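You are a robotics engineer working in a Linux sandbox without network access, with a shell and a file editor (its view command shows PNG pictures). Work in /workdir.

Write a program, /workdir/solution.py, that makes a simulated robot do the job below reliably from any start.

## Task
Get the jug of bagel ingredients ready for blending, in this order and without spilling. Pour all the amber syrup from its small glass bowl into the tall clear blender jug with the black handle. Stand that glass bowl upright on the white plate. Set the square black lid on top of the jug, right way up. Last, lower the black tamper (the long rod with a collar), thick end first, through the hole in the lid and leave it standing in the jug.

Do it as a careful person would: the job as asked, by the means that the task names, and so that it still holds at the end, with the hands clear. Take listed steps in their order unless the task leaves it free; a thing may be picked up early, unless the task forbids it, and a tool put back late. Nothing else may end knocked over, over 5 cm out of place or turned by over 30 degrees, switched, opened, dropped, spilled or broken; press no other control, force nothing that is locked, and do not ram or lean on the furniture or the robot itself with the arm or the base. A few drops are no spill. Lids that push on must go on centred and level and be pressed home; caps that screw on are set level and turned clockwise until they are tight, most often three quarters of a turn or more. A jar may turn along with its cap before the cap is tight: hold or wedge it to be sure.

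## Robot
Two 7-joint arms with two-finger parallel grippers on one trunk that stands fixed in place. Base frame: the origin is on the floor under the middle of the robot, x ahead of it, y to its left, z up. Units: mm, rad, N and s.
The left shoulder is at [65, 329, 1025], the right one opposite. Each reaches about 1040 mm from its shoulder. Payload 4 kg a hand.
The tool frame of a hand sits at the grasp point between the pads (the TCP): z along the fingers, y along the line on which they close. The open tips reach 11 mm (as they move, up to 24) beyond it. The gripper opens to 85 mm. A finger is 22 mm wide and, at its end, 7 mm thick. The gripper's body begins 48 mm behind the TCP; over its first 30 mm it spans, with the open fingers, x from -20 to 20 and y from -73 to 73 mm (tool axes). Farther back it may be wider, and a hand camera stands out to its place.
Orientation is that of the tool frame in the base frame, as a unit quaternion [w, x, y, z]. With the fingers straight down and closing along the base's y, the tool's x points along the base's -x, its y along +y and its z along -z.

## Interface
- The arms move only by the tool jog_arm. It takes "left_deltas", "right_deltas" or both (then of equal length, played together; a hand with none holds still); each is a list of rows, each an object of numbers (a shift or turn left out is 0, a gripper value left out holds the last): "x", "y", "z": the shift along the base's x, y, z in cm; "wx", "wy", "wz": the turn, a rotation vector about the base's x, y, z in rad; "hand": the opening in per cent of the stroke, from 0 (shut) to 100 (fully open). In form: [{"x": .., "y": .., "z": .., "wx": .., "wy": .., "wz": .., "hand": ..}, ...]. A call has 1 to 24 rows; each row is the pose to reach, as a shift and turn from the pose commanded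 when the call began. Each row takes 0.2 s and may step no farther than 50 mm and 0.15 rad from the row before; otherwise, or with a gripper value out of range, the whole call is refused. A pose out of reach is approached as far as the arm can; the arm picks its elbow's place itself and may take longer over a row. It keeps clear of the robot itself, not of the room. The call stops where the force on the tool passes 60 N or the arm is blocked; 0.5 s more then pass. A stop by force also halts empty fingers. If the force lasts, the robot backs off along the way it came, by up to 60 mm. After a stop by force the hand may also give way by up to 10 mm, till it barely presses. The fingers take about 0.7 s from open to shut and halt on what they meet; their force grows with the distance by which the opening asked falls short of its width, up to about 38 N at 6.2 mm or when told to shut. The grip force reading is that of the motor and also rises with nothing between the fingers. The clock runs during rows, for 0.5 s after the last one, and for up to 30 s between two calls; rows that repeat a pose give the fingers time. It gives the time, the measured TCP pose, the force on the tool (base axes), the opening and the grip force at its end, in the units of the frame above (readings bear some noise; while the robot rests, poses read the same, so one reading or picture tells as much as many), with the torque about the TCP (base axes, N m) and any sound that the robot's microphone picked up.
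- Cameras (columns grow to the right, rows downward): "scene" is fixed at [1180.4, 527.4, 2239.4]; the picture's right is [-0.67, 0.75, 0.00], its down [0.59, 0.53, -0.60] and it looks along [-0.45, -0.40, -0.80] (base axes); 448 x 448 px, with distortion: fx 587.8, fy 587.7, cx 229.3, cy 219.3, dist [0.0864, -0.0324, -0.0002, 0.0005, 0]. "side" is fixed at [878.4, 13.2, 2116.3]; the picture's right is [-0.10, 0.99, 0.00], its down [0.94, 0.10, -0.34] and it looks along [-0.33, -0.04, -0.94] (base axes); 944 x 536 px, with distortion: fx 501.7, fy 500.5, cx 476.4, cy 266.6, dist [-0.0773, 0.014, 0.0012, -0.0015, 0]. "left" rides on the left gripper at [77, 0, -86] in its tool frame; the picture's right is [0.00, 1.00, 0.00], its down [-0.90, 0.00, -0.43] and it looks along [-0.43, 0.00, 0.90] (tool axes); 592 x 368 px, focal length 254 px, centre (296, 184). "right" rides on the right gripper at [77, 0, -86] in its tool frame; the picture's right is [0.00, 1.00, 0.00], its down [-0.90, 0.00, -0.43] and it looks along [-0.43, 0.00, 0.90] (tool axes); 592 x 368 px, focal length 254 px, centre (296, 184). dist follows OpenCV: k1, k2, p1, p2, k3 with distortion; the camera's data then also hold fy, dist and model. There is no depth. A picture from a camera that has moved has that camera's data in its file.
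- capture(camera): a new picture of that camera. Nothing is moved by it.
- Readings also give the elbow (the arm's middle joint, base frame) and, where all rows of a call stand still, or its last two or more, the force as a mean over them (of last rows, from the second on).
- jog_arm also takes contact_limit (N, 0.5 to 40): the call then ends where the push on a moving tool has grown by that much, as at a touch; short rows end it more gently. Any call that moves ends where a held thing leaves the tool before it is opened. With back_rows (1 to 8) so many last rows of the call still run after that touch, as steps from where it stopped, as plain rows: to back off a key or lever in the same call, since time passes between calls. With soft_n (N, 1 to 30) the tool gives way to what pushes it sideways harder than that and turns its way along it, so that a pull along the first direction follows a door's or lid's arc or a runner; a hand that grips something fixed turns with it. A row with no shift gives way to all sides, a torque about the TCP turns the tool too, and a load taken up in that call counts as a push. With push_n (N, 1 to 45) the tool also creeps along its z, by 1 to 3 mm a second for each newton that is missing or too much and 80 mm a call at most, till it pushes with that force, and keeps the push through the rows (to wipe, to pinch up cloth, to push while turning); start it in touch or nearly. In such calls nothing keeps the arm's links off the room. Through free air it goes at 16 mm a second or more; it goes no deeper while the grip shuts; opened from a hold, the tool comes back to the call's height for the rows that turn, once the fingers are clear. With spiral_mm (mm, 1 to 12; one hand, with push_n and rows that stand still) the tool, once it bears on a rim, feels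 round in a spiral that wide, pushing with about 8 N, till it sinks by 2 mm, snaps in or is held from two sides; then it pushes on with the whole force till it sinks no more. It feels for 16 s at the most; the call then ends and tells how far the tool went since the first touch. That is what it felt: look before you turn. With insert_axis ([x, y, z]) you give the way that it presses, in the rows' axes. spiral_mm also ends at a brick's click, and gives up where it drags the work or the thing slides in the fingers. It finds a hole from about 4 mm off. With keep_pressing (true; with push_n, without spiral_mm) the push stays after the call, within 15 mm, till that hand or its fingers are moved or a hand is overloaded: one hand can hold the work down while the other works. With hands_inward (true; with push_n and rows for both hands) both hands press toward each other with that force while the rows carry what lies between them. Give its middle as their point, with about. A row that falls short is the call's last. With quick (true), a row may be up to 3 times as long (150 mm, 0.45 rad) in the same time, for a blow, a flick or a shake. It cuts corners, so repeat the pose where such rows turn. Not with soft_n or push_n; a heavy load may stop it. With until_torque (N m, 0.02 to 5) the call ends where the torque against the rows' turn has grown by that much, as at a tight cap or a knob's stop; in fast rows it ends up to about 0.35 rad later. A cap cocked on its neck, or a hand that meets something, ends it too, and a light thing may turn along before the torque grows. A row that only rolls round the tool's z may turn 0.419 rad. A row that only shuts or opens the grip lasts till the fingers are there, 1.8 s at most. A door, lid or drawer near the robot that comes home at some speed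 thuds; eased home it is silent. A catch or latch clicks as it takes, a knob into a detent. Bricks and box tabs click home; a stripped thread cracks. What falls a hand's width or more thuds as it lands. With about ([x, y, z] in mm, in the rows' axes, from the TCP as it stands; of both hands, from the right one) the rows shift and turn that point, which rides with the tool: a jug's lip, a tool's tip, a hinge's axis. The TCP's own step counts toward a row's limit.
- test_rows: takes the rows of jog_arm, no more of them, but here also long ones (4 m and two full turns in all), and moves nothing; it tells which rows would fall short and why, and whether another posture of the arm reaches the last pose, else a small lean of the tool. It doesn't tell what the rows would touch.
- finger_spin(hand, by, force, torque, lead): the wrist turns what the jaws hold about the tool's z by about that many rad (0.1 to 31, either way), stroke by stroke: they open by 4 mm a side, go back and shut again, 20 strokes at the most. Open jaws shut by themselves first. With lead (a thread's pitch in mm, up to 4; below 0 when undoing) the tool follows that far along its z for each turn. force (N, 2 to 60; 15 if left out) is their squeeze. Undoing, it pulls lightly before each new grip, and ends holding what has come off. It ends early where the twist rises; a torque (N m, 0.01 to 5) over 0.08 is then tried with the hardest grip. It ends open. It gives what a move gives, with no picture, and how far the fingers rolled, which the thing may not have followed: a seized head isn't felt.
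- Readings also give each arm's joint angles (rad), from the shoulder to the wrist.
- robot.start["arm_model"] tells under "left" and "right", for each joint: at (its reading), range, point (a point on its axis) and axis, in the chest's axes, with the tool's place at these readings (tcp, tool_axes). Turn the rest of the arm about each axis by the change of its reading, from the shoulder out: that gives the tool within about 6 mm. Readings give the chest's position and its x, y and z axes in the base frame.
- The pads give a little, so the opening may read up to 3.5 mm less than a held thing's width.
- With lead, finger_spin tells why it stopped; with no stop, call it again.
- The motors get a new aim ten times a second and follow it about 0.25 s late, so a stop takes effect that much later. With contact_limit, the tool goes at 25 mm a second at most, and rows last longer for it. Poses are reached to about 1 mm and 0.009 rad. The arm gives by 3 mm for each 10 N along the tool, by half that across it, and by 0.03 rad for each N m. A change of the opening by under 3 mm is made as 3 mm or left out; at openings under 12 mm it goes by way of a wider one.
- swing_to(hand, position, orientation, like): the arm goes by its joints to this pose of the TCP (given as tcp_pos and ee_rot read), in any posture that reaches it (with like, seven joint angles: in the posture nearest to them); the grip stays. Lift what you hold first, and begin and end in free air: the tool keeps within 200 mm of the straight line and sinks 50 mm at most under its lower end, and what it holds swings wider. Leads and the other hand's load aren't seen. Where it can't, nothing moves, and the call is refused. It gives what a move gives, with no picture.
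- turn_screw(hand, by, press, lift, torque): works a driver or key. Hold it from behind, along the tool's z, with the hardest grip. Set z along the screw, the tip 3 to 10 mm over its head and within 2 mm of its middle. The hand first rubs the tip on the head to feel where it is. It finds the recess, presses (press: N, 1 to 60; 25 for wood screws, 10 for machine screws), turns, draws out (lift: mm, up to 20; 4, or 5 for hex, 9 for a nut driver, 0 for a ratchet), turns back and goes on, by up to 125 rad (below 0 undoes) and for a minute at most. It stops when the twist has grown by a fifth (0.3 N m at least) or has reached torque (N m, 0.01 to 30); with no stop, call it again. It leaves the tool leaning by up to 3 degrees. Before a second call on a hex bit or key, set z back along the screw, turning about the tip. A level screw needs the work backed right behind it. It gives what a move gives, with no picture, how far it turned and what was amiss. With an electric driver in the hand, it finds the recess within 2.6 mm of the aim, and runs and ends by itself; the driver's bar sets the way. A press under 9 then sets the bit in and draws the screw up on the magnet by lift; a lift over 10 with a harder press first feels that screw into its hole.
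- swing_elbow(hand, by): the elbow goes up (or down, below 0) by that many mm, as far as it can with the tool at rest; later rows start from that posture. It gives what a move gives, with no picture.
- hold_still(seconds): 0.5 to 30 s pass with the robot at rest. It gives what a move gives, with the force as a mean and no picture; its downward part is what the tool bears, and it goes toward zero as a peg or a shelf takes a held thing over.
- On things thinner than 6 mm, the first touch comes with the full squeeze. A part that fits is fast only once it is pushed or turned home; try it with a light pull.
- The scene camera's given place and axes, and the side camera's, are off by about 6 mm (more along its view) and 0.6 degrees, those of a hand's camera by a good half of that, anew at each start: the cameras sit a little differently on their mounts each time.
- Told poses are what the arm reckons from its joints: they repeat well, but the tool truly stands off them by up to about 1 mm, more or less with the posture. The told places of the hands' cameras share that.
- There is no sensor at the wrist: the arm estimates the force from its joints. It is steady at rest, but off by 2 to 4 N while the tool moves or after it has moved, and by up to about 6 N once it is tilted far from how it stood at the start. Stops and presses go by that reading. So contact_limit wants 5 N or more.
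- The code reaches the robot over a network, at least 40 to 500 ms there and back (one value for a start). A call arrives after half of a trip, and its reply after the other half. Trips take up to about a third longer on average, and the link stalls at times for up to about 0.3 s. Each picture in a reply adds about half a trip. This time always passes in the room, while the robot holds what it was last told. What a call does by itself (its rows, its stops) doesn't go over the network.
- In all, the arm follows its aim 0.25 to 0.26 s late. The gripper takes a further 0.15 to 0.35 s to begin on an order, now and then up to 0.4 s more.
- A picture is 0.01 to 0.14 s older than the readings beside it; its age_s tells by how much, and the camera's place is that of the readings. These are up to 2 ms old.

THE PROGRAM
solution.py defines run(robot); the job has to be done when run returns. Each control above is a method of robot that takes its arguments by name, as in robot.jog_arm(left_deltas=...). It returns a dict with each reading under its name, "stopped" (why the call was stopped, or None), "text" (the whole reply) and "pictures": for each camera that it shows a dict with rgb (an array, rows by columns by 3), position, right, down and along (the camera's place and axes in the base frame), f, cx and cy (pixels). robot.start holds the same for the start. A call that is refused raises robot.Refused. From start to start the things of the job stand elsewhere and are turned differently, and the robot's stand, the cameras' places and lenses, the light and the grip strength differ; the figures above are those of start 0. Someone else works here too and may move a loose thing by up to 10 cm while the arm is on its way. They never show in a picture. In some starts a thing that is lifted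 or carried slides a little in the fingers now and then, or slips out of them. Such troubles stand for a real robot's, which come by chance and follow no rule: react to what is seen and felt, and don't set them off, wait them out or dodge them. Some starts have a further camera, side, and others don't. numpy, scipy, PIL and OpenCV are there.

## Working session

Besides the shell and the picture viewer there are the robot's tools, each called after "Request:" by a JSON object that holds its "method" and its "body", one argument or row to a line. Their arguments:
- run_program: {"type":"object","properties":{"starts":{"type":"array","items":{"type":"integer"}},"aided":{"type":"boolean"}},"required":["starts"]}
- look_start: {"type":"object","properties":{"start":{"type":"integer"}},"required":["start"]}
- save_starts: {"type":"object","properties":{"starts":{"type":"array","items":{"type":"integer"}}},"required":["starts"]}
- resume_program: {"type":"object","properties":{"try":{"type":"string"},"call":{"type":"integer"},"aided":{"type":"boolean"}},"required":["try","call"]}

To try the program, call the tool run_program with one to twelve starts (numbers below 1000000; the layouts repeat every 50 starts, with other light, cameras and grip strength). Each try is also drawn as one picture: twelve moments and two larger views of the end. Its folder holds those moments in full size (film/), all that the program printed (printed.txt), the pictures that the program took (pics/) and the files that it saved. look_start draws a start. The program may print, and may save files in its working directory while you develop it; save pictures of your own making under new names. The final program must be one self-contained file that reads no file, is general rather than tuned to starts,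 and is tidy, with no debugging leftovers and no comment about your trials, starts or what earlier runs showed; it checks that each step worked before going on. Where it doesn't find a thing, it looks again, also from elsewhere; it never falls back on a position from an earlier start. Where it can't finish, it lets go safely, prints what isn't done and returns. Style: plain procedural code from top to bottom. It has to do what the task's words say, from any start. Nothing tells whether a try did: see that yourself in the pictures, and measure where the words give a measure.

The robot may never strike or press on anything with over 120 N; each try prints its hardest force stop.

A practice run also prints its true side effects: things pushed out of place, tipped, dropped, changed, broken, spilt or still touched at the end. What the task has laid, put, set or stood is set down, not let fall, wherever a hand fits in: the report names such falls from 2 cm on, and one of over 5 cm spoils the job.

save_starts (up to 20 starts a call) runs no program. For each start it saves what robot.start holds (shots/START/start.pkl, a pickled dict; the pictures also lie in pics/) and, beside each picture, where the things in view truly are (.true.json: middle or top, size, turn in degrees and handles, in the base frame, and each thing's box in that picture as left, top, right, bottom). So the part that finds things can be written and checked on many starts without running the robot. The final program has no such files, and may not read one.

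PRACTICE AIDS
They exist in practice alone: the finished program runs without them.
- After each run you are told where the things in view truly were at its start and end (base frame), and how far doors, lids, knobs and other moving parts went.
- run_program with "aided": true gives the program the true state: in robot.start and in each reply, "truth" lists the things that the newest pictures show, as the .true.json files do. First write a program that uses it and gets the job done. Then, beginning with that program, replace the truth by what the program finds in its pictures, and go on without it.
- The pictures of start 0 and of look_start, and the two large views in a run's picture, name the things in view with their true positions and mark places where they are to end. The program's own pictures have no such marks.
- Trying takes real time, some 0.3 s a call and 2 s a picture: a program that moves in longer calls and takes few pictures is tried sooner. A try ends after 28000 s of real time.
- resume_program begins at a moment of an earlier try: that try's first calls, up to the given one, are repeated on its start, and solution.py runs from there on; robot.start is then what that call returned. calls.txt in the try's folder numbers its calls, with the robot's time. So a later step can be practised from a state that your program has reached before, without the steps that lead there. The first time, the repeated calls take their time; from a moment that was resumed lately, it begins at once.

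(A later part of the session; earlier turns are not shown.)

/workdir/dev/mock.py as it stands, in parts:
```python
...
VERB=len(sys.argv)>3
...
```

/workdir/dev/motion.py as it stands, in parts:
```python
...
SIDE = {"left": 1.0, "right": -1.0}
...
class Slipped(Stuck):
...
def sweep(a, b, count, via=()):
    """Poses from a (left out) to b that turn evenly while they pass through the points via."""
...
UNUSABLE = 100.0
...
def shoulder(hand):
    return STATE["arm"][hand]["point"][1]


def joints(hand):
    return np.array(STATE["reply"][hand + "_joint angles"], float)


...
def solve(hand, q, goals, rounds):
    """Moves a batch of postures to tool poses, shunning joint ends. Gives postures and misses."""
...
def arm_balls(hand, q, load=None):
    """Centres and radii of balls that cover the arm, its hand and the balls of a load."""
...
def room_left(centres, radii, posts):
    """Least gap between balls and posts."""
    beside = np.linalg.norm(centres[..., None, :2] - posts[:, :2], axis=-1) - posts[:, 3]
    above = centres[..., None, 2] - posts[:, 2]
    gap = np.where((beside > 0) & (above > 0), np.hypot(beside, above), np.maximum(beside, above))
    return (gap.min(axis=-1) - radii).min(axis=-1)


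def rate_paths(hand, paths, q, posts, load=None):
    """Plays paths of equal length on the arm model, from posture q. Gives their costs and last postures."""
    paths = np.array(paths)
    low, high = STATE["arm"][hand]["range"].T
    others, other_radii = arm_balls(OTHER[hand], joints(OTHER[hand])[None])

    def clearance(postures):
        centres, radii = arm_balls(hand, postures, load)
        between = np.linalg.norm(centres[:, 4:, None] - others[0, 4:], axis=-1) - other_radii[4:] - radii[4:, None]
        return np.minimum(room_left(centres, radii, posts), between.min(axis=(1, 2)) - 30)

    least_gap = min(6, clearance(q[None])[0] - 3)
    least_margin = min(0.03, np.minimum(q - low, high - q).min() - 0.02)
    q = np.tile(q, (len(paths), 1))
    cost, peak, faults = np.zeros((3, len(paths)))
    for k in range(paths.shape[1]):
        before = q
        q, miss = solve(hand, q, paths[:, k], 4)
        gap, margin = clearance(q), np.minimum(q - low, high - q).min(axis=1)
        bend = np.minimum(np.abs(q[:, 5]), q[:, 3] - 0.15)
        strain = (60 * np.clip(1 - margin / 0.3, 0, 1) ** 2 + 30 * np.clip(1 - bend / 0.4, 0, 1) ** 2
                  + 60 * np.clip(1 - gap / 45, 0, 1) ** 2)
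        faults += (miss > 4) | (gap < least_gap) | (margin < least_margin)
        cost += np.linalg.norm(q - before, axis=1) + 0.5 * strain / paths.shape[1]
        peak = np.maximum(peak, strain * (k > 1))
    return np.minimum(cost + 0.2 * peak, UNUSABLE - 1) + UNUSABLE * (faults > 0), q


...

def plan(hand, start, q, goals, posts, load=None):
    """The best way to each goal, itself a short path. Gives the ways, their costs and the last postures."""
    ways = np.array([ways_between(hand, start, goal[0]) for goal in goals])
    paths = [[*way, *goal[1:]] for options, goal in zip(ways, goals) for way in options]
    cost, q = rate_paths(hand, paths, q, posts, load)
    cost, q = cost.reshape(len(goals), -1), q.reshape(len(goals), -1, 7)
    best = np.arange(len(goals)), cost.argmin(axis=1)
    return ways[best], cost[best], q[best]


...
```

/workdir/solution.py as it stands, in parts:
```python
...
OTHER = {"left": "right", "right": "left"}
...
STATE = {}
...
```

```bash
    pose, share = fit_pose([hide_others(view, name, before) for view in views], before, shape, shape["resting"])
    if share < SURE:
        other, other_share = recognise(name, views, around(before, name))
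        if other_share > share + 0.05:
            pose, share = other, other_share
    report("locate", name, pose, share, views)
    if share >= LIKELY:
        WORLD[name] = pose
    return share >= LIKELY


def viewpoints(point, distance, yaws, pitches):
    """Goals from which the hand camera sees a point a little beyond the fingers."""
    goals = []
    for yaw in yaws:
        for pitch in pitches:
            T = aimed(point, yaw, pitch)
            sight = T[:3, :3] @ [-np.sin(0.3), 0, np.cos(0.3)]
            goals.append([shift(-distance * sight - T[:3, :3] @ CAMERA_AT) @ T])
    return goals


def overlook(hand):
    """Takes an empty hand to where it sees its half of the worktop and the middle."""
    side = SIDE[hand]
    goals = [[aimed([420 - 40 * k, (310 + 40 * k) * side, 1280], -0.5 * side, 0.75)] for k in range(3)]
    travel(hand, goals, opening=85, surcharge=lambda index, q: 3 * index)


def watch(hand, height, pitch):
    """Takes an empty hand to where it sees the jug from its side, with a given height in mid view."""
    yaws = -SIDE[hand] * np.array([0.5, 0.8, 1.1, 1.4])
    goals = viewpoints(apply(WORLD["jug"], height * Z), 380, yaws, [pitch])
    travel(hand, goals, opening=85 if finger_gap(hand) < 80 else None, surcharge=lambda index, q: 2 * (3 - index))


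def find(name, views=None):
    """Searches the whole worktop for a thing: from above, then wherever the fixed cameras suggest."""
    empty = [hand for hand in SIDE if hand != HELD.get("hand")]
    if views is None:
        for hand in empty:
            overlook(hand)
        views = [look(hand) for hand in SIDE]
    pose, share = recognise(name, views, WORKTOP)
    for camera in [camera for camera in STATE["robot"].start["pictures"] if camera not in SIDE]:
        if share >= LIKELY:
            break
        for _, guess in search([hide_others(look(camera), name)], SHAPES[name], *WORKTOP, count=3):
            spot = (guess @ inverse(SHAPES[name]["rest"]))[:3, 3]
            hand = max(empty, key=lambda hand: SIDE[hand] * spot[1])
            yaws = bearing(spot - shoulder(hand)) + np.array([-0.5, 0, 0.5])
            try:
                travel(hand, viewpoints(spot, 480, yaws, [0.75, 1.0]))
            except Slipped:
                raise
            except Stuck:
                continue
            pose, share = recognise(name, [look(hand)], around(guess, name))
            if share >= LIKELY:
                break
    if share < LIKELY:
        raise Stuck("the %s is nowhere to be seen" % name)
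    report("find", name, pose, share, views)
    WORLD[name] = pose


def stayed(name, views, tolerance):
    """Looks for a thing till it is found. Tells whether it is still where it was taken to be."""
    before = WORLD[name]
    if not locate(name, views):
        find(name)
        return False
    return apart(before, WORLD[name]) <= tolerance


def fit_loose(name, views, guesses):
    """Fits a thing that is off the worktop from one guess after another. Gives the best pose and its share."""
    shape, fits = SHAPES[name], []
    views = [hide_others(view, name, guesses[0]) for view in views]
    for guess in guesses:
        fits.append(fit_pose(views, guess, shape, shape["loose"]))
        if fits[-1][1] >= SURE:
            break
    pose, share = max(fits, key=lambda fit: fit[1])
    pose, share = fits[0] if share < fits[0][1] + 0.08 else (pose, share)
    report("loose", name, pose, share, views)
    return pose, share


def see_grip(views):
    """Measures how the held thing sits in the fingers. Tells whether the views show it."""
    tool = tool_pose(HELD["hand"])
    slides = [np.eye(4)] + [turn(angle * Y) for angle in (0.2, -0.2, 0.4, -0.4)] + [shift(14 * v) for v in (X, -X, Z)]
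    pose, share = fit_loose(HELD["name"], views, [tool @ slide @ HELD["grip"] for slide in slides])
    if share >= LIKELY:
        HELD["grip"] = inverse(tool) @ pose
    return share >= LIKELY


def survey():
    """Calibrates each hand camera on the worktop and finds all the things."""
    last = []
    for hand, side in SIDE.items():
        views = [make_view(hand, STATE["robot"].start["pictures"][hand])]
        stations = [[[aimed([440, 345 * side, 1160], 0, 0.3) @ turn(roll * Z)] for roll in (-1.5, 1.5)],
                    [[aimed([430, 345 * side, 1130], 0, 0.65)]]]
        for goals in stations:
            travel(hand, goals, opening=85)
            views.append(look(hand))
        overlook(hand)
        views.append(look(hand))
        mount, matches = fit_mount(views)
        debug("mount", hand, mount[:3], np.degrees(mount[3:]), matches)
        if matches < 60:
            raise Stuck("the %s camera cannot be calibrated on the worktop" % hand)
        STATE["mount"][hand] = mount
        last.append(remounted(views[-1], mount))
    for name in SHAPES:
        find(name, last)


# ---------------------------------------------------------------- picking up and setting down

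def pick_up(hand, name, grasps, opening, next_poses=None):
    """Takes a thing by one of the grasps: pairs of a turn that leaves it alike and a tool pose in its frame.

    Of next_poses, to which it may be carried afterwards, at least one must then be in reach."""
    def carrying_cost(index, q):
        spin, grasp = grasps[index]
        start = raised(WORLD[name] @ spin @ grasp, 60)
        q, _ = solve(hand, q[None], start[None], 6)
        goals = [[pose @ grasp] for pose in next_poses]
        return plan(hand, start, q[0], goals, obstacles([name]), load_balls(name, inverse(grasp)))[1].min()

    for _ in range(6):
        on_worktop = WORLD[name][2, 3] < COUNTER + 150
        goals = [[backed(WORLD[name] @ spin @ grasp, back) for back in (110, 75, 40, 15)] for spin, grasp in grasps]
        skip = [name] if on_worktop else [name, "jug"]
        spin, grasp = grasps[travel(hand, goals, skip, opening=opening, surcharge=next_poses and carrying_cost)]
        if on_worktop:
            if not stayed(name, [look(hand)], 20):
                continue
            follow(hand, [backed(WORLD[name] @ spin @ grasp, 55)], 0.5)
            if not stayed(name, [look(hand)], 6):
                follow(hand, [backed(tool_pose(hand), 50)], 0.5)
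                continue
        target = WORLD[name] @ spin @ grasp
        follow(hand, [backed(target, 40)], 0.4)
        for _ in range(2):
            if apart(tool_pose(hand), target) > 3:
                follow(hand, [target], 0.1, contact_limit=7)
        if apart(tool_pose(hand), target) < 6 and set_fingers(hand, 0) > SHAPES[name]["width"]:
            HELD.update(hand=hand, name=name, grip=inverse(tool_pose(hand)) @ WORLD[name] @ spin)
            debug("gripped", name, finger_gap(hand), STATE["reply"][hand + "_finger_force"])
            follow(hand, [raised(tool_pose(hand), 60)], 0.3)
            return
        set_fingers(hand, opening)
        follow(hand, [backed(target, 100)], 0.4)
    raise Stuck("the %s cannot be gripped" % name)


def lower(hand, height, slack):
    """Lowers the held thing till it touches. Tells whether its origin got to within slack above height."""
    for _ in range(2):
        above = held_pose()[2, 3] - height
        follow(hand, [raised(tool_pose(hand), -above - 8)], 0.11 if above > 50 else 0.05, contact_limit=6)
        debug("lowered", held_pose()[2, 3] - height, STATE["reply"][hand + "_force"])
        if held_pose()[2, 3] - height < slack:
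            return True
        if STATE["reply"][hand + "_force"][2] > 4:
            break
    return False


def release(hand, opening, back=90):
    """Opens the fingers and draws them away from the thing."""
    WORLD[HELD["name"]] = held_pose()
    HELD.clear()
    set_fingers(hand, opening)
    follow(hand, [backed(tool_pose(hand), back)], 0.4)


def hand_for(name):
    if HELD.get("name") == name:
        return HELD["hand"]
    return "left" if apply(WORLD[name], SHAPES[name]["pivot"])[1] > 0 else "right"


# ---------------------------------------------------------------- the bowl

BOWL_OPENING = 32
POUR = [(0, 72), (20, 66), (40, 56), (60, 44), (80, 34), (100, 34), (118, 38)]  # tilt, and the lip over the jug


def hold_bowl():
    """Pinches the bowl's wall, with the pads leaning as it does. Gives the hand."""
    hand = hand_for("bowl")
    if not HELD:
        wall = shift([0, -39.5 * SIDE[hand], 47])
        grasp = wall @ turn(0.11 * SIDE[hand] * X) @ aimed([-4, 0, 6], 0, 0.6)
        pick_up(hand, "bowl", [(turn(yaw * SIDE[hand] * Z), grasp) for yaw in np.arange(-1.8, 1.0, 0.3)], BOWL_OPENING)
        see_grip([look(hand)])
    return hand


def pouring_path(hand, yaw):
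    """Tool poses that tip the held bowl about its lip, over the middle of the jug."""
    side = SIDE[hand]
    lip = apply(WORLD["jug"], JUG_HEIGHT * Z) - 8 * side * heading(yaw + np.pi / 2)
    return [tool_for(shift(lip + lift * Z) @ turn(yaw * Z) @ turn(-side * np.radians(tilt) * X)
                     @ shift([0, -side * BOWL_RADIUS, -BOWL_HEIGHT])) for tilt, lift in POUR]


def syrup_left(view):
    """The share of the held bowl's bottom that looks amber."""
    pixels = project(view, apply(held_pose(), np.concatenate([ring(radius, 6) for radius in (4, 9, 14, 19)])))
    return sample(view["amber"], pixels)[sample(view["free"], pixels) > 0].sum() / len(pixels)


def over_plate(hand):
    """Brings the held bowl level over the plate. Gives the pose in which it is to stand and the last view."""
    for _ in range(4):
        yaws = bearing(WORLD["plate"][:3, 3] - shoulder(hand)) + np.arange(-0.9, 1.0, 0.3)
        stands = [shift(apply(WORLD["plate"], PLATE_FLOOR * Z)) @ turn(yaw * Z) for yaw in yaws]
        goals = [[tool_for(raised(stand, height)) for height in (110, 60, 25)] for stand in stands]
        yaw = yaws[travel(hand, goals, ["plate"], 0.6)]
        view = look(hand)
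        see_grip([view])
        if stayed("plate", [view], 30):
            return shift(apply(WORLD["plate"], PLATE_FLOOR * Z)) @ turn(yaw * Z), view
    raise Stuck("the plate does not stay in place")


def pour_syrup():
    watch(OTHER[hand_for("bowl")], 230, 1.3)
    hand = hold_bowl()
    for _ in range(5):
        watch(OTHER[hand], 230, 1.3)
        if not stayed("jug", [look(OTHER[hand])], 40):
            continue
        yaws = bearing(WORLD["jug"][:3, 3] - shoulder(hand)) + np.arange(-0.75, 0.8, 0.15)
        yaw = yaws[travel(hand, [pouring_path(hand, yaw) for yaw in yaws], pace=0.5)]
        see_grip([look(hand)])
        if not stayed("jug", [look(OTHER[hand])], 25):
            continue
        path = pouring_path(hand, yaw)
        follow(hand, path[:2], 0.3)
        if not stayed("jug", [look(OTHER[hand])], 12):
            follow(hand, path[:1], 0.3)
            continue
        follow(hand, path[2:], 0.3)
        order("hold_still", seconds=25)
        feel_grip()
        snapshot(hand)
        reached = np.argmin([apart(tool_pose(hand), T) for T in path])
        follow(hand, path[reached::-1], 0.5)
        left = syrup_left(over_plate(hand)[1])
        debug("syrup left", left)
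        if left < 0.15:
            return
    raise Stuck("the bowl does not run empty")


def stand_bowl():
    hand = hold_bowl()
    for _ in range(4):
        stand, _ = over_plate(hand)
        follow(hand, [tool_for(raised(stand, 30))], 0.4)
        view = look(hand)
        see_grip([view])
        if not stayed("plate", [view], 15):
            continue
        follow(hand, [tool_for(raised(stand, 14))], 0.2)
        if lower(hand, stand[2, 3], 8):
            release(hand, BOWL_OPENING)
            snapshot(hand)
            return
        follow(hand, [raised(tool_pose(hand), 60)], 0.4)
    raise Stuck("the bowl does not come to rest on the plate")


# ---------------------------------------------------------------- the lid

LID_OPENING = 60


def lid_seats():
    return [WORLD["jug"] @ shift((JUG_HEIGHT - LID_SINKS) * Z) @ CORNERWISE @ turn(k * np.pi / 2 * Z) for k in range(4)]


def lid_is_seated():
    """Looks at the lid on the jug with both hand cameras. Tells whether it sits in the rim."""
    views = [look(hand) for hand in SIDE]
    pose, share = fit_loose("lid", views, [WORLD["lid"], raised(WORLD["lid"], 12)])
    if share < LIKELY:
        find("lid")
        return False
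    WORLD["lid"] = pose
    stayed("jug", views, 0)
    offset = min((inverse(seat) @ pose for seat in lid_seats()), key=lambda T: apart(T, np.eye(4)))
    debug("lid seat", offset[:3, 3], np.degrees(turn_vector(offset)))
    return np.linalg.norm(offset[:2, 3]) < 9 and offset[2, 3] < 4 and tilt_of(offset) < 0.11


def seat_lid(hand):
    """Lowers the held lid into the jug's rim, measuring both afresh until they are in line."""
    for _ in range(6):
        watch(OTHER[hand], 250, 1.3)
        if not stayed("jug", [look(OTHER[hand])], 40):
            continue
        k = travel(hand, [[tool_for(raised(seat, 42))] for seat in lid_seats()], pace=0.6)
        for height in (22, 22, 22, None):
            views = [look(camera) for camera in SIDE]
            if not see_grip(views) or not stayed("jug", views, 20):
                break
            seat = lid_seats()[k]
            level = held_pose()[2, 3] - seat[2, 3]
            debug("lid off", (inverse(seat) @ held_pose())[:3, 3], np.degrees(turn_vector(inverse(seat) @ held_pose())))
            if height is None or level < 30 and apart(held_pose(), raised(seat, level)) < 3.5:
                follow(hand, [tool_for(raised(seat, level))], 0.2)
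                if lower(hand, seat[2, 3], 6):
                    return
                break
            follow(hand, [tool_for(raised(seat, max(level, height + 8))), tool_for(raised(seat, height))], 0.25)
        follow(hand, [raised(tool_pose(hand), 25)], 0.3)
    raise Stuck("the lid does not go into the rim")


def fit_lid():
    hand = hand_for("lid")
    grasps = [(turn(half * Z), aimed([4.5 - 10 * pitch, 43 * side, LID_HEIGHT - 18 + 25 * pitch], 0, pitch))
              for half in (0, np.pi) for side in (1, -1) for pitch in (0.45, 0.6, 0.75)]
    for _ in range(3):
        watch(OTHER[hand], 250, 1.3)
        pick_up(hand, "lid", grasps, LID_OPENING, [raised(seat, 42) for seat in lid_seats()])
        seat_lid(hand)
        release(hand, LID_OPENING)
        if lid_is_seated():
            return
    raise Stuck("the lid does not sit in the rim")


# ---------------------------------------------------------------- the tamper

TAMPER_OPENING = 62


def tamper_stands(hand):
    """Upright poses of the tamper with its tip in the middle of the lid's hole, level with the top."""
    hole = apply(WORLD["lid"], LID_HEIGHT * Z)
    return [shift(hole) @ turn(yaw * Z) for yaw in bearing(hole - shoulder(hand)) + np.arange(-0.6, 0.7, 0.3)]


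def lid_stayed(views, tolerance):
    """Measures the lid on the jug, which may have been moved with it. Tells whether it is where it was."""
    before = WORLD["lid"]
    pose, share = fit_loose("lid", views, [before])
    if share < SURE:
        on_jug = inverse(WORLD["jug"]) @ before
        WORLD.pop("lid")
        stayed("jug", views, 0)
        pose, share = max((pose, share), fit_loose("lid", views, [WORLD["jug"] @ on_jug]), key=lambda fit: fit[1])
        pose = pose if share >= LIKELY else WORLD["jug"] @ on_jug
    WORLD["lid"] = pose
    if apart(before, pose) > 8:
        WORLD["jug"] = WORLD["jug"] if share < SURE else pose @ inverse(before) @ WORLD["jug"]
    return share >= LIKELY and apart(before, pose) <= tolerance


def insert_tamper():
    hand = hand_for("tamper")
    watch(OTHER[hand], 340, 1.5)
    grasp = aimed(224 * Z, 0, np.pi / 2 - 0.4)
    spins = [turn(angle * Z) for angle in np.arange(0, 2 * np.pi, 0.2)]
    pick_up(hand, "tamper", [(spin, grasp) for spin in spins if (WORLD["tamper"] @ spin @ grasp)[2, 2] < -0.72],
            TAMPER_OPENING)
    follow(hand, [raised(tool_pose(hand), 40)], 0.4)
    see_grip([look(hand)])
    spots = block((480, 560, 640), SIDE[hand] * np.array([300, 400]), (COUNTER + 130, COUNTER + 250))
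    travel(hand, [[tool_for(shift(spot) @ turn(yaw * Z))] for spot in spots for yaw in (-0.5, 0, 0.5)], pace=0.5)
    see_grip([look(hand)])
    for _ in range(6):
        watch(OTHER[hand], 340, 1.5)
        if not lid_stayed([look(OTHER[hand])], 40):
            continue
        goals = [[tool_for(raised(stand, 35))] for stand in tamper_stands(hand)]
        k = travel(hand, goals, pace=0.6)
        for height in (12, 12, 12, None):
            views = [look(camera) for camera in SIDE]
            if not see_grip(views) or not lid_stayed(views, 20):
                break
            stand = tamper_stands(hand)[k]
            level = held_pose()[2, 3] - stand[2, 3]
            debug("tamper off", (inverse(stand) @ held_pose())[:3, 3], np.degrees(turn_vector(inverse(stand) @ held_pose())))
            if height is None or level < 22 and apart(held_pose(), raised(stand, level)) < 4:
                follow(hand, [tool_for(raised(stand, level))], 0.2)
                if lower(hand, stand[2, 3] - COLLAR_AT, 10):
                    release(hand, TAMPER_OPENING + 8, 100)
                    views = [look(camera) for camera in SIDE]
                    pose, share = fit_loose("tamper", views, [WORLD["tamper"]])
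                    return
                break
            follow(hand, [tool_for(raised(stand, max(level, height + 8))), tool_for(raised(stand, height))], 0.25)
        follow(hand, [raised(tool_pose(hand), max(WORLD["lid"][2, 3] + LID_HEIGHT + 35 - held_pose()[2, 3], 0))], 0.3)
    raise Stuck("the tamper does not go through the lid")


# ---------------------------------------------------------------- the job

def recover():
    """Finds a thing that has slipped out of the fingers."""
    hand, name = HELD["hand"], HELD["name"]
    HELD.clear()
    WORLD.pop(name)
    set_fingers(hand, 60)
    follow(hand, [raised(tool_pose(hand), 40)], 0.4)
    find(name)


def let_go():
    """Sets a held thing back where it was picked up."""
    if HELD:
        hand, name = HELD["hand"], HELD["name"]
        place = WORLD[name]
        travel(hand, [[tool_for(raised(place @ turn(angle * Z), 50))] for angle in np.arange(0, 6.2, np.pi / 8)], pace=0.5)
        if lower(hand, place[2, 3], 15):
            release(hand, finger_gap(hand) + 22)


def run(robot):
    STATE.update(robot=robot, reply=robot.start, mount={}, arm={hand: arm_model(robot.start, hand) for hand in SIDE})
    WORLD.clear()
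    HELD.clear()
    steps = [(survey, "finding the things"), (pour_syrup, "pouring the syrup"),
             (stand_bowl, "standing the bowl on the plate"), (fit_lid, "setting the lid on the jug"),
             (insert_tamper, "lowering the tamper through the lid")]
    slips = 0
    try:
        while steps:
            try:
                debug("==", steps[0][1])
                steps[0][0]()
                steps.pop(0)
            except Slipped as slip:
                debug("SLIP", slip)
                slips += 1
                if slips > 6:
                    HELD.clear()
                    raise
                recover()
        print("Done.")
    except (Stuck, robot.Refused) as trouble:
        print("Not done: %s (%s)." % (", ".join(words for _, words in steps), trouble))
        try:
            let_go()
        except (Stuck, robot.Refused) as trouble:
            print("The thing in hand could not be set down (%s)." % trouble)
EOF
cat > dev/mock.py <<'EOF'
import sys,pickle,glob,json,time
def debug(*a):
    if VERB: print(*a)
    if a[0]=='travel': COSTS.append(a[3])
    if a[0]=='short': COSTS.append(-1)
def report(*a): pass
def snapshot(*a): pass
for f in ('motion','vision','job'): exec(open('/workdir/dev/%s.py'%f).read())
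np.set_printoptions(precision=2,suppress=True,linewidth=170)
src=open('/workdir/dev/lab.py').read(); exec(src[src.index('def truth_poses'):src.index('def shot')])
class Robot:
    class Refused(Exception): pass
    def __init__(s,i):
        s.start=pickle.load(open(f'/workdir/shots/{i}/start.pkl','rb')); s.r={k:v for k,v in s.start.items() if k!='pictures'}; s.r['stopped']=None; s.t=0; s.margin=9
    def hold_still(s,seconds): return dict(s.r)
    def jog_arm(s,contact_limit=None,**a):
        for k,rows in a.items():
            h=k.split('_')[0]; T0=tool_pose(h); q=joints(h)[None]; assert len(rows)<=24; prev=T0
            for r in rows:
                T=turn([r.get(c,0) for c in('wx','wy','wz')])@T0; T[:3,3]=T0[:3,3]+[10*r.get(c,0) for c in 'xyz']
                assert np.linalg.norm(T[:3,3]-prev[:3,3])<=50 and np.linalg.norm(turn_vector(T@inverse(prev)))<=0.15; prev=T
                q,miss=solve(h,q,T[None],4); s.t+=0.2
                lo,hi=STATE['arm'][h]['range'].T; s.margin=min(s.margin,np.minimum(q-lo,hi-q).min())
                if 'hand' in r: s.r[h+'_finger_gap']=r['hand']*0.85 or 30
            T=forward(h,q)[0][0]; x,y,z,w=Rotation.from_matrix(T[:3,:3]).as_quat()
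            s.r.update({h+'_tcp_pos':T[:3,3],h+'_ee_rot':[w,x,y,z],h+'_joint angles':q[0]})
        return dict(s.r)
    def swing_to(s,hand,position,orientation,like):
        T=shift(position); w,x,y,z=orientation; T[:3,:3]=Rotation.from_quat([x,y,z,w]).as_matrix()
        q,_=solve(hand,np.array(like)[None],T[None],12); s.r.update({hand+'_tcp_pos':position,hand+'_ee_rot':orientation,hand+'_joint angles':q[0]}); return dict(s.r)
def look(c): return {}
def make_view(*a): return {}
def remounted(*a): return {}
def fit_mount(v): return np.zeros(6),999
def find(n,v=None): WORLD[n]=TRUE[n]
def locate(n,v): return True
def fit_loose(n,v,g): return g[0],1.0
def syrup_left(v): return 0
def bowl_stands(*a): return True
VERB=len(sys.argv)>3
for i in eval(sys.argv[1]):
    th=[]
    for f in glob.glob(f'/workdir/shots/{i%40}/pics/*.true.json'): th+=json.load(open(f))['things']
    TRUE=truth_poses(th); COSTS=[]; rng=np.random.default_rng(i)
    TRUE['tamper']=shift(apply(TRUE['tamper'],147.5*Z)*[1,1,0]+910*Z)@turn(-1.55*Z)@SHAPES['tamper']['rest']
    TRUE['bowl']=shift(TRUE['bowl'][:3,3])
    if i>=40:
        TRUE['jug']=TRUE['jug']@turn(rng.uniform(0,7)*Z); TRUE['lid']=TRUE['lid']@turn(rng.uniform(0,7)*Z)
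    if i>=80:
        while True:
            n=rng.choice(list(TRUE)); T=shift(rng.uniform(50,100)*heading(rng.uniform(0,7)))@TRUE[n]
            R={'jug':105,'lid':90,'bowl':45,'plate':100,'tamper':60}; c=lambda m,T: apply(T,SHAPES[m]['pivot'])[:2]
            if c(n,T)[0]>TRUE['plate'][0,3]-310 and all(np.linalg.norm(c(n,T)-c(m,TRUE[m]))>R[n]+R[m] for m in TRUE if m!=n): break
        TRUE[n]=T; print('(%s)'%n,end='')
    r=Robot(i%40); t=time.time(); print(i,end=' '); run(r); print('   %.0fs sim %.0f margin %.2f'%(time.time()-t,r.t,r.margin),' '.join('%.0f'%c for c in COSTS),flush=True)
EOF
export OMP_NUM_THREADS=1 OPENBLAS_NUM_THREADS=1; python dev/mock.py "[1]" 0 v
```

```text
1 == finding the things
travel left 0 1.7 1 2 [ 440.  345. 1160.]
travel left 0 2.1 1 1 [ 430.  345. 1130.]
travel left 0 1.0 3 3 [ 420.  310. 1280.]
mount left [0. 0. 0.] [0. 0. 0.] 999
travel right 1 1.6 1 2 [ 440. -345. 1160.]
travel right 0 2.1 1 1 [ 430. -345. 1130.]
travel right 0 1.0 3 3 [ 420. -310. 1280.]
mount right [0. 0. 0.] [0. 0. 0.] 999
== pouring the syrup
travel right 3 2.8 4 4 [ 540.63 -310.44 1248.12]
travel left 4 1.2 9 10 [ 645.13  377.96 1053.2 ]
gripped bowl 30 0.1
travel right 3 2.0 4 4 [ 540.63 -310.44 1248.12]
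travel left 3 12.2 4 11 [ 509.79 -107.48 1273.96]
travel left 0 7.4 5 7 [ 792.37  155.41 1079.96]
syrup left 0
== standing the bowl on the plate
travel left 0 3.3 5 7 [ 792.37  155.41 1079.96]
lowered -8.000011153836908 [0.0, 0.0, 0.0]
== setting the lid on the jug
travel left 3 1.4 4 4 [ 540.63  197.04 1268.12]
travel right 4 11.8 4 12 [ 525.38 -341.08 1061.79]
gripped lid 30 0.1
travel left 3 0.1 3 4 [ 540.63  197.04 1268.12]
travel right 2 6.2 1 4 [ 577.66  -99.2  1287.  ]
lid off [-0. -0. 42.] [ 0. -0.  0.]
lid off [-0. -0. 22.] [ 0. -0.  0.]
lowered -8.00005743472002 [0.0, 0.0, 0.0]
lid seat [-0. -0. -8.] [ 0. -0.  0.]
== lowering the tamper through the lid
travel left 3 0.2 4 4 [ 537.85  213.15 1304.81]
travel right 3 3.2 2 8 [ 750.05 -316.24 1041.74]
gripped tamper 30 0.1
travel right 33 1.8 18 36 [ 640. -400. 1384.]
travel left 3 0.1 3 4 [ 537.85  213.15 1304.81]
travel right 1 2.8 5 5 [ 584.39  -56.7  1499.  ]
tamper off [ 0. -0. 35.] [ 0. -0.  0.]
tamper off [ 0. -0. 12.] [ 0. -0.  0.]
lowered -7.999988394047705 [0.0, 0.0, 0.0]
Done.
   4s sim 121 margin 0.16 2 2 1 2 2 1 3 1 2 12 7 3 1 12 0 6 0 3 2 0 3
```

```bash
cd /workdir && export OMP_NUM_THREADS=1 OPENBLAS_NUM_THREADS=1; (python dev/mock.py "range(0,40,2)" > /tmp/o1 2>&1 & python dev/mock.py "range(1,40,2)" > /tmp/o2 2>&1; wait); cat /tmp/o1 /tmp/o2 | paste - - | sed 's/  */ /g; s/ 2 2 1 2 2 1//; s/Not done: //; s/, .*(/ (/' | cut -c1-150
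```

```text
0 Done.	 5s sim 118 margin 0.37 2 2 0 15 10 3 2 8 0 7 1 3 2 1 2
2 Done.	 5s sim 117 margin 0.38 2 2 0 12 8 3 2 7 0 6 0 3 2 0 2
4 Done.	 5s sim 120 margin 0.30 2 1 1 12 8 3 1 14 0 6 0 3 2 0 3
6 Done.	 6s sim 119 margin 0.26 2 1 1 12 7 3 1 12 0 8 0 3 2 0 3
8 Done.	 6s sim 118 margin 0.23 2 1 1 12 10 3 2 8 0 7 0 3 2 0 2
10 Done.	 4s sim 121 margin 0.12 2 2 1 13 8 3 1 20 0 9 0 3 3 0 3
12 Done.	 6s sim 118 margin 0.18 5 2 5 13 7 3 1 14 0 8 0 3 2 0 3
14 Done.	 5s sim 117 margin 0.25 2 2 1 12 8 3 1 8 0 7 0 3 2 0 2
16 Done.	 5s sim 119 margin 0.16 2 1 2 12 6 3 1 9 0 7 0 4 15 0 2
18 Done.	 3s sim 120 margin 0.32 2 1 1 12 7 3 1 8 0 6 0 3 2 0 3
20 Done.	 3s sim 120 margin 0.17 3 1 2 13 9 3 1 8 0 7 0 3 2 0 2
22 Done.	 3s sim 117 margin 0.24 4 1 3 13 6 3 2 12 0 7 0 3 2 0 3
24 Done.	 4s sim 121 margin 0.11 4 1 2 13 7 3 2 10 0 7 0 3 2 0 2
26 Done.	 4s sim 120 margin 0.16 2 2 0 13 7 3 1 10 0 6 0 4 2 0 3
28 Done.	 4s sim 120 margin 0.26 2 2 0 12 8 3 1 12 0 8 0 4 3 0 4
30 Done.	 5s sim 121 margin 0.18 2 2 0 16 10 3 3 10 0 7 0 3 2 1 2
32 Done.	 4s sim 119 margin 0.25 2 1 1 12 10 3 3 9 0 8 0 3 2 0 3
34 Done.	 3s sim 118 margin 0.17 5 1 4 14 10 3 2 11 0 8 0 3 2 0 2
36 Done.	 4s sim 118 margin 0.15 3 1 2 13 7 3 1 9 0 7 0 3 3 0 2
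38 Done.	 3s sim 121 margin 0.04 3 1 2 13 10 3 2 11 0 6 0 4 4 0 3
1 Done.	 5s sim 121 margin 0.16 3 1 2 12 7 3 1 12 0 6 0 3 2 0 3
3 Done.	 6s sim 120 margin 0.15 2 1 2 12 9 3 1 12 0 8 0 3 2 0 2
5 Done.	 5s sim 120 margin 0.28 2 2 0 13 10 3 2 10 0 7 0 3 2 0 2
7 Done.	 5s sim 117 margin 0.19 3 1 2 12 6 3 1 9 0 7 0 3 2 0 3
9 Done.	 4s sim 118 margin 0.17 4 1 4 13 6 3 2 11 0 8 0 3 2 0 2
11 Done.	 4s sim 120 margin 0.21 2 2 0 14 9 3 3 11 0 7 0 4 3 0 3
13 Done.	 4s sim 120 margin 0.16 3 1 2 12 8 3 2 11 0 6 0 4 2 0 3
15 Done.	 4s sim 120 margin 0.20 3 1 2 12 10 3 2 8 0 7 0 3 2 0 2
17 Done.	 3s sim 119 margin 0.14 4 1 2 13 7 3 1 13 0 9 0 3 2 0 2
19 pouring the syrup (the left arm finds no clear way).	 1s sim 30 margin 0.15 3 1 2 146 0
21 Done.	 4s sim 119 margin 0.29 2 1 1 12 10 3 2 10 0 7 0 4 2 0 3
23 pouring the syrup (the left arm finds no clear way).	 2s sim 30 margin 0.38 2 2 0 120 0
25 Done.	 3s sim 118 margin 0.16 3 2 2 12 7 3 1 10 0 6 0 3 2 0 2
27 Done.	 3s sim 119 margin 0.20 3 1 2 12 7 3 1 8 0 6 0 3 2 0 2
29 Done.	 3s sim 120 margin 0.17 3 1 2 12 8 3 2 12 0 6 0 4 2 0 3
31 pouring the syrup (the left arm finds no clear way).	 1s sim 35 margin 0.38 2 2 0 120 1
33 Done.	 4s sim 119 margin 0.22 5 1 4 12 6 3 2 9 0 7 0 3 2 0 3
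35 Done.	 3s sim 119 margin 0.00 5 1 4 13 7 3 1 12 0 7 0 3 2 0 2
37 Done.	 3s sim 122 margin 0.00 5 1 4 13 10 3 2 12 0 7 0 3 2 0 2
39 Done.	 4s sim 118 margin 0.04 2 2 1 13 10 3 1 19 0 15 0 4 5 0 3
```

```bash
cd /workdir && python - <<'EOF'
s=open('dev/motion.py').read()
old=s[s.index("    cost, peak, faults = np.zeros((3, len(paths)))"):s.index("def plan(")]
new='''    cost, faults = np.zeros((2, len(paths)))
    peaks = np.zeros((2, len(paths)))
    for k in range(paths.shape[1]):
        before = q
        q, miss = solve(hand, q, paths[:, k], 4)
        gap, margin = clearance(q), np.minimum(q - low, high - q).min(axis=1)
        bend = np.minimum(np.abs(q[:, 5]), q[:, 3] - 0.15)
        strains = np.array([60 * np.clip(1 - margin / 0.35, 0, 1) ** 2 + 20 * np.clip(1 - bend / 0.4, 0, 1) ** 2,
                            60 * np.clip(1 - gap / 45, 0, 1) ** 2])
        faults += (miss > 4) | (gap < least_gap) | (margin < least_margin)
        cost += np.linalg.norm(q - before, axis=1) + 0.5 * strains.sum(axis=0) / paths.shape[1]
        peaks = np.maximum(peaks, strains * (k > 1))
    return np.minimum(cost + 0.2 * peaks.sum(axis=0), UNUSABLE - 1) + UNUSABLE * (faults > 0), q


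def ways_between(hand, start, goal):
    """Some free-air paths of the tool from start to goal."""
    a, b = start[:3, 3], goal[:3, 3]
    aside, top = shoulder(hand) + [340, 30 * SIDE[hand], 200], max(a[2], b[2])
    vias = [[], [np.r_[a[:2], top], np.r_[b[:2], top]], [np.r_[a[:2], top + 60], np.r_[b[:2], top + 60]],
            [a - 90 * start[:3, 2], b - 90 * goal[:3, 2]], [(a + b) / 4 + aside / 2], [aside],
            [np.r_[(a[:2] + aside[:2]) / 2, top + 10]], [np.r_[(b[:2] + aside[:2]) / 2, top + 10]]]
    lower = min(a, b, key=lambda point: point[2])
    for step in (90 * Y, 150 * Y - 60 * X):
        out = lower + step * [1, SIDE[hand], 1] + 20 * Z
        vias.append([out, np.r_[out[:2], top + 10]][::1 if lower is a else -1])
    return [sweep(start, goal, 24, via) for via in vias]


'''
s=s.replace(old,new)
open('dev/motion.py','w').write(s)
s=open('dev/mock.py').read()
s=s.replace("s.margin=min(s.margin,np.minimum(q-lo,hi-q).min())","m=np.minimum(q-lo,hi-q)[0]; s.margin=min(s.margin,m.min()); s.at=(len(COSTS)-6,int(m.argmin()+1)) if m.min()==s.margin else s.at")
s=s.replace("margin %.2f'%(time.time()-t,r.t,r.margin)","margin %.2f@%s'%(time.time()-t,r.t,r.margin,'%d:j%d'%r.at)")
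open('dev/mock.py','w').write(s)
EOF
export OMP_NUM_THREADS=1 OPENBLAS_NUM_THREADS=1; (python dev/mock.py "[19,23,31,35,37,38,39]+list(range(80,160,2))" > /tmp/o1 2>&1 & python dev/mock.py "[10,24,17]+list(range(81,160,2))" > /tmp/o2 2>&1; wait); cat /tmp/o1 /tmp/o2 | paste - - | sed 's/  */ /g; s/ 2 2 1 2 2 1//; s/Not done: //; s/, .*(/ (/' | cut -c1-150 | awk '!/Done.*margin 0.[2-9]/ && !/Done.*margin 0.1[3-9]/'; grep -c Done /tmp/o1 /tmp/o2
```

```text
19 pouring the syrup (the left arm finds no clear way).	 1s sim 30 margin 0.15@3:j6 4 1 2 144 0
31 pouring the syrup (the left arm finds no clear way).	 2s sim 35 margin 0.38@-2:j6 2 2 0 120 1
35 Done.	 4s sim 118 margin 0.00@3:j6 5 1 4 13 7 3 1 12 0 7 0 3 2 0 2
37 Done.	 4s sim 121 margin 0.00@3:j6 5 1 4 13 10 3 2 12 0 7 0 4 2 0 2
38 Done.	 4s sim 122 margin 0.04@12:j1 4 1 3 14 10 3 2 12 0 6 0 4 6 0 3
39 Done.	 3s sim 118 margin 0.04@10:j6 2 2 1 13 10 4 2 19 0 15 0 5 2 0 3
(plate)92 Done.	 4s sim 119 margin 0.00@3:j6 5 2 3 13 6 3 2 40 0 18 0 4 2 0 2
(jug)104 pouring the syrup (the left arm finds no clear way).	 1s sim 29 margin 0.37@-5:j7 6 1 4 145 0
(jug)106 pouring the syrup (the left arm finds no clear way).	 1s sim 29 margin 0.38@-2:j6 2 2 0 132 0
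(plate)112 pouring the syrup (the left arm finds no clear way).	 2s sim 64 margin 0.34@4:j6 2 1 1 13 129 3
(bowl)132 Done.	 6s sim 120 margin 0.00@3:j6 5 1 3 13 10 3 2 12 0 8 0 3 2 0 3
(plate)138 pouring the syrup (the left arm finds no clear way).	 3s sim 61 margin 0.32@1:j6 2 1 1 12 129 4
(plate)142 pouring the syrup (the left arm finds no clear way).	 2s sim 61 margin 0.24@1:j6 5 1 5 13 128 6
(jug)158 pouring the syrup (the left arm finds no clear way).	 2s sim 30 margin 0.20@1:j6 5 1 5 147 0
(plate)85 pouring the syrup (the left arm finds no clear way).	 2s sim 63 margin 0.23@6:j4 2 2 0 13 141 4
(tamper)91 lowering the tamper through the lid (the right arm finds no clear way).	 4s sim 109 margin 0.23@12:j6 2 2 0 17 10 3 3 11 0 7 0 5 122 42
(bowl)99 pouring the syrup (the left arm finds no clear way).	 1s sim 30 margin 0.15@3:j6 4 1 2 144 0
(jug)115 pouring the syrup (the left arm finds no clear way).	 2s sim 30 margin 0.13@3:j6 4 1 2 145 0
(bowl)117 Done.	 5s sim 119 margin 0.00@3:j6 5 1 4 13 10 3 2 9 0 6 0 3 2 0 2
(jug)133 Done.	 4s sim 120 margin 0.02@3:j6 5 1 4 12 5 3 3 9 0 6 0 5 2 0 3
(jug)135 pouring the syrup (the left arm finds no clear way).	 3s sim 61 margin 0.37@-5:j7 2 1 0 12 119 3
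(lid)139 pouring the syrup (the left arm finds no clear way).	 2s sim 30 margin 0.15@3:j6 4 1 2 144 0
(tamper)151 pouring the syrup (the left arm finds no clear way).	 2s sim 35 margin 0.38@-2:j6 2 2 0 121 1
(plate)157 Done.	 6s sim 119 margin 0.00@3:j6 5 1 4 13 7 3 2 12 0 7 0 3 2 0 2
/tmp/o1:39
/tmp/o2:36
```

```bash
cd /workdir && cat >> dev/mock.py <<'EOF'
EOF
python - <<'EOF'
s=open('/workdir/dev/mock.py').read()
s=s.replace("VERB=len(sys.argv)>3",'''VERB=len(sys.argv)>3
_plan=plan
def plan(hand,start,q,goals,posts,load=None):
    w,c,qq=_plan(hand,start,q,goals,posts,load)
    if VERB and c.min()>=100 and len(goals)!=4:
        lo,hi=STATE['arm'][hand]['range'].T; others,orad=arm_balls(OTHER[hand],joints(OTHER[hand])[None])
        print({n:T[:3,3] for n,T in WORLD.items()},start[:3,3])
        for way,goal,cc in zip(w,goals,c):
            p=q[None]; o=[]
            for k,T in enumerate([*way,*goal[1:]]):
                p,miss=solve(hand,p,T[None],4); ce,ra=arm_balls(hand,p,load); m=np.minimum(p-lo,hi-p)[0]
                g=[room_left(ce,ra,posts[j:j+1])[0] for j in range(len(posts))]; b=(np.linalg.norm(ce[:,4:,None]-others[0,4:],axis=-1)-orad[4:]-ra[4:,None]).min()-30
                if miss>4 or min(g)<6 or b<6 or m.min()<0.03: o.append('%d:%s'%(k,'j%d'%(m.argmin()+1) if m.min()<0.03 else 'miss' if miss>4 else 'arm' if b<6 else 'post%d(%.0f)'%(np.argmin(g),min(g))))
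            print('  ',round(cc),o[:7])
    return w,c,qq''')
open('/workdir/dev/mock.py','w').write(s)
EOF
for i in 19 31 135 112 91; do python dev/mock.py "[$i]" 0 v | grep "^{\|^   [0-9]* \[" | head -12 | cut -c1-230; done
```

```text
{'jug': array([640.05, -92.97, 910.  ]), 'lid': array([ 572., -318.,  910.]), 'tamper': array([801.96, -60.66, 925.76]), 'bowl': array([669., 197., 910.]), 'plate': array([830., 170., 910.])} [ 635.06  175.17 1022.96]
   149 ['24:j4', '25:j4', '26:j4', '27:j4', '28:j4', '29:j4']
   149 ['24:j4', '25:j4', '26:j4', '27:j4', '28:j4', '29:j4']
   149 ['24:j4', '25:j4', '26:j4', '27:j4', '28:j4', '29:j4']
   148 ['24:j4', '25:j4', '26:j4', '27:j4', '28:j4']
   144 ['24:j4', '25:j4', '26:j4']
   144 ['23:j4', '24:j4', '25:j4']
   145 ['22:j4', '23:j4', '24:j4']
   148 ['21:j4', '22:j4', '23:j4', '24:j4']
   150 ['21:j4', '22:j4', '23:j4', '24:j4']
   152 ['20:j4', '21:j4', '22:j4', '23:j4', '24:j4']
   155 ['19:j4', '20:j4', '21:j4', '22:j4', '23:j4', '24:j4', '25:j4']
{'jug': array([604.13, -43.4 , 910.  ]), 'lid': array([ 680., -308.,  910.]), 'tamper': array([851.96, -10.66, 925.76]), 'bowl': array([588., 121., 910.]), 'plate': array([880., 220., 910.])} [ 547.66  122.15 1022.96]
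   147 ['23:j1', '24:j1', '25:j1', '26:j1', '27:j1', '28:j1', '29:j1']
   142 ['23:j1', '24:j1', '25:j1', '26:j1', '27:j1', '28:j1', '29:j1']
   140 ['22:j1', '23:j1', '24:j1', '25:j1', '26:j1', '27:j1', '28:j1']
   135 ['21:j1', '22:j1', '23:j1', '24:j1', '25:j1', '26:j1', '27:j1']
   121 ['20:post2(4)']
   121 ['20:post2(4)']
   122 ['19:post2(4)', '20:post2(4)']
   132 ['18:j1', '19:j1', '20:j1', '21:j1', '22:j1', '23:j1', '24:j1']
   133 ['17:j1', '18:j1', '19:j1', '20:j1', '21:j1', '22:j1', '23:j1']
   134 ['17:j1', '18:j1', '19:j1', '20:j1', '21:j1', '22:j1', '23:j1']
   137 ['16:j1', '17:j1', '18:j1', '19:j1', '20:j1', '21:j1', '22:j1']
{'jug': array([543.18,  89.8 , 910.  ]), 'lid': array([ 582., -353.,  910.]), 'tamper': array([751.96, -60.66, 925.76]), 'bowl': array([579., 283., 910.]), 'plate': array([780., 170., 910.])} [ 478.5    26.86 1273.96]
   119 ['23:post4(6)', '24:post4(4)', '25:post4(4)']
   123 ['22:post4(0)', '23:post4(-5)', '24:post4(-5)', '25:post4(-5)']
   123 ['21:post4(3)', '22:post4(-2)', '23:post4(-2)', '24:post4(-15)', '25:post4(-18)']
   124 ['22:post4(-2)', '23:post4(-5)', '24:post4(-28)', '25:post4(-52)']
   123 ['21:post4(6)', '22:post4(-1)', '23:post4(4)', '24:post4(-20)', '25:post2(-34)']
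   123 ['25:post2(-2)']
   146 ['22:j4', '23:j4', '24:j4', '25:j4']
{'jug': array([613.39,  49.7 , 910.  ]), 'lid': array([ 691., -271.,  910.]), 'tamper': array([851.96, -10.66, 925.76]), 'bowl': array([652., 410., 910.]), 'plate': array([902.17, 158.21, 910.  ])} [ 548.21  -12.72 1273.96]
   146 ['1:post2(5)', '2:post2(4)', '22:j4', '23:j4', '24:j4', '25:j4']
   129 ['23:j4']
   129 ['23:j4']
   141 ['22:j4', '23:j4', '24:post3(1)', '25:post3(-12)']
   149 ['20:j4', '21:j4', '22:j4', '23:j4', '24:j4', '25:j4']
   154 ['1:post2(4)', '16:post3(2)', '21:j4', '22:j4', '23:j4', '24:j4', '25:j4']
   156 ['1:post2(4)', '20:j4', '21:j4', '22:j4', '23:j4', '24:j2', '25:miss']
{'jug': array([ 595.43, -102.27,  910.  ]), 'lid': array([ 595.43, -102.27, 1176.  ]), 'tamper': array([713.22, -23.67, 925.76]), 'bowl': array([780., 120., 909.]), 'plate': array([780., 120., 910.])} [ 717.85 -245.9  1053.46]
   130 ['0:post4(-26)', '1:post4(-31)', '2:post4(-33)', '3:post5(-25)', '4:post5(-17)', '5:post5(-1)', '19:post1(-23)']
   129 ['0:post4(-28)', '1:post4(-32)', '2:post5(-31)', '3:post5(-34)', '4:post5(-25)', '5:post5(-7)', '21:post1(-6)']
   125 ['0:post4(-29)', '1:post4(-31)', '2:post5(-39)', '3:post5(-43)', '4:post5(-32)', '5:post5(-11)']
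   128 ['0:post4(-31)', '1:post4(-24)', '2:post5(-24)', '3:post5(-20)', '4:post5(-5)', '20:post1(4)', '21:post1(-28)']
   126 ['0:post4(-32)', '1:post4(-23)', '2:post5(-32)', '3:post5(-28)', '4:post5(-10)', '23:post1(0)']
   126 ['0:post4(-30)', '1:post5(-43)', '2:post5(-69)', '3:post5(-88)', '4:post5(-88)', '5:post5(-63)', '6:post5(-35)']
   129 ['0:post4(-26)', '1:post4(-33)', '2:post4(-33)', '3:post5(-25)', '4:post5(-19)', '5:post5(-5)', '20:post1(-16)']
   125 ['0:post4(-27)', '1:post4(-34)', '2:post5(-30)', '3:post5(-34)', '4:post5(-28)', '5:post5(-12)']
   124 ['0:post4(-28)', '1:post4(-33)', '2:post5(-38)', '3:post5(-43)', '4:post5(-35)', '5:post5(-16)']
   126 ['0:post4(-30)', '1:post4(-24)', '2:post4(-26)', '3:post5(-22)', '4:post5(-7)', '22:post1(-15)', '23:post1(-31)']
   124 ['0:post4(-31)', '1:post4(-24)', '2:post5(-32)', '3:post5(-30)', '4:post5(-14)']
```

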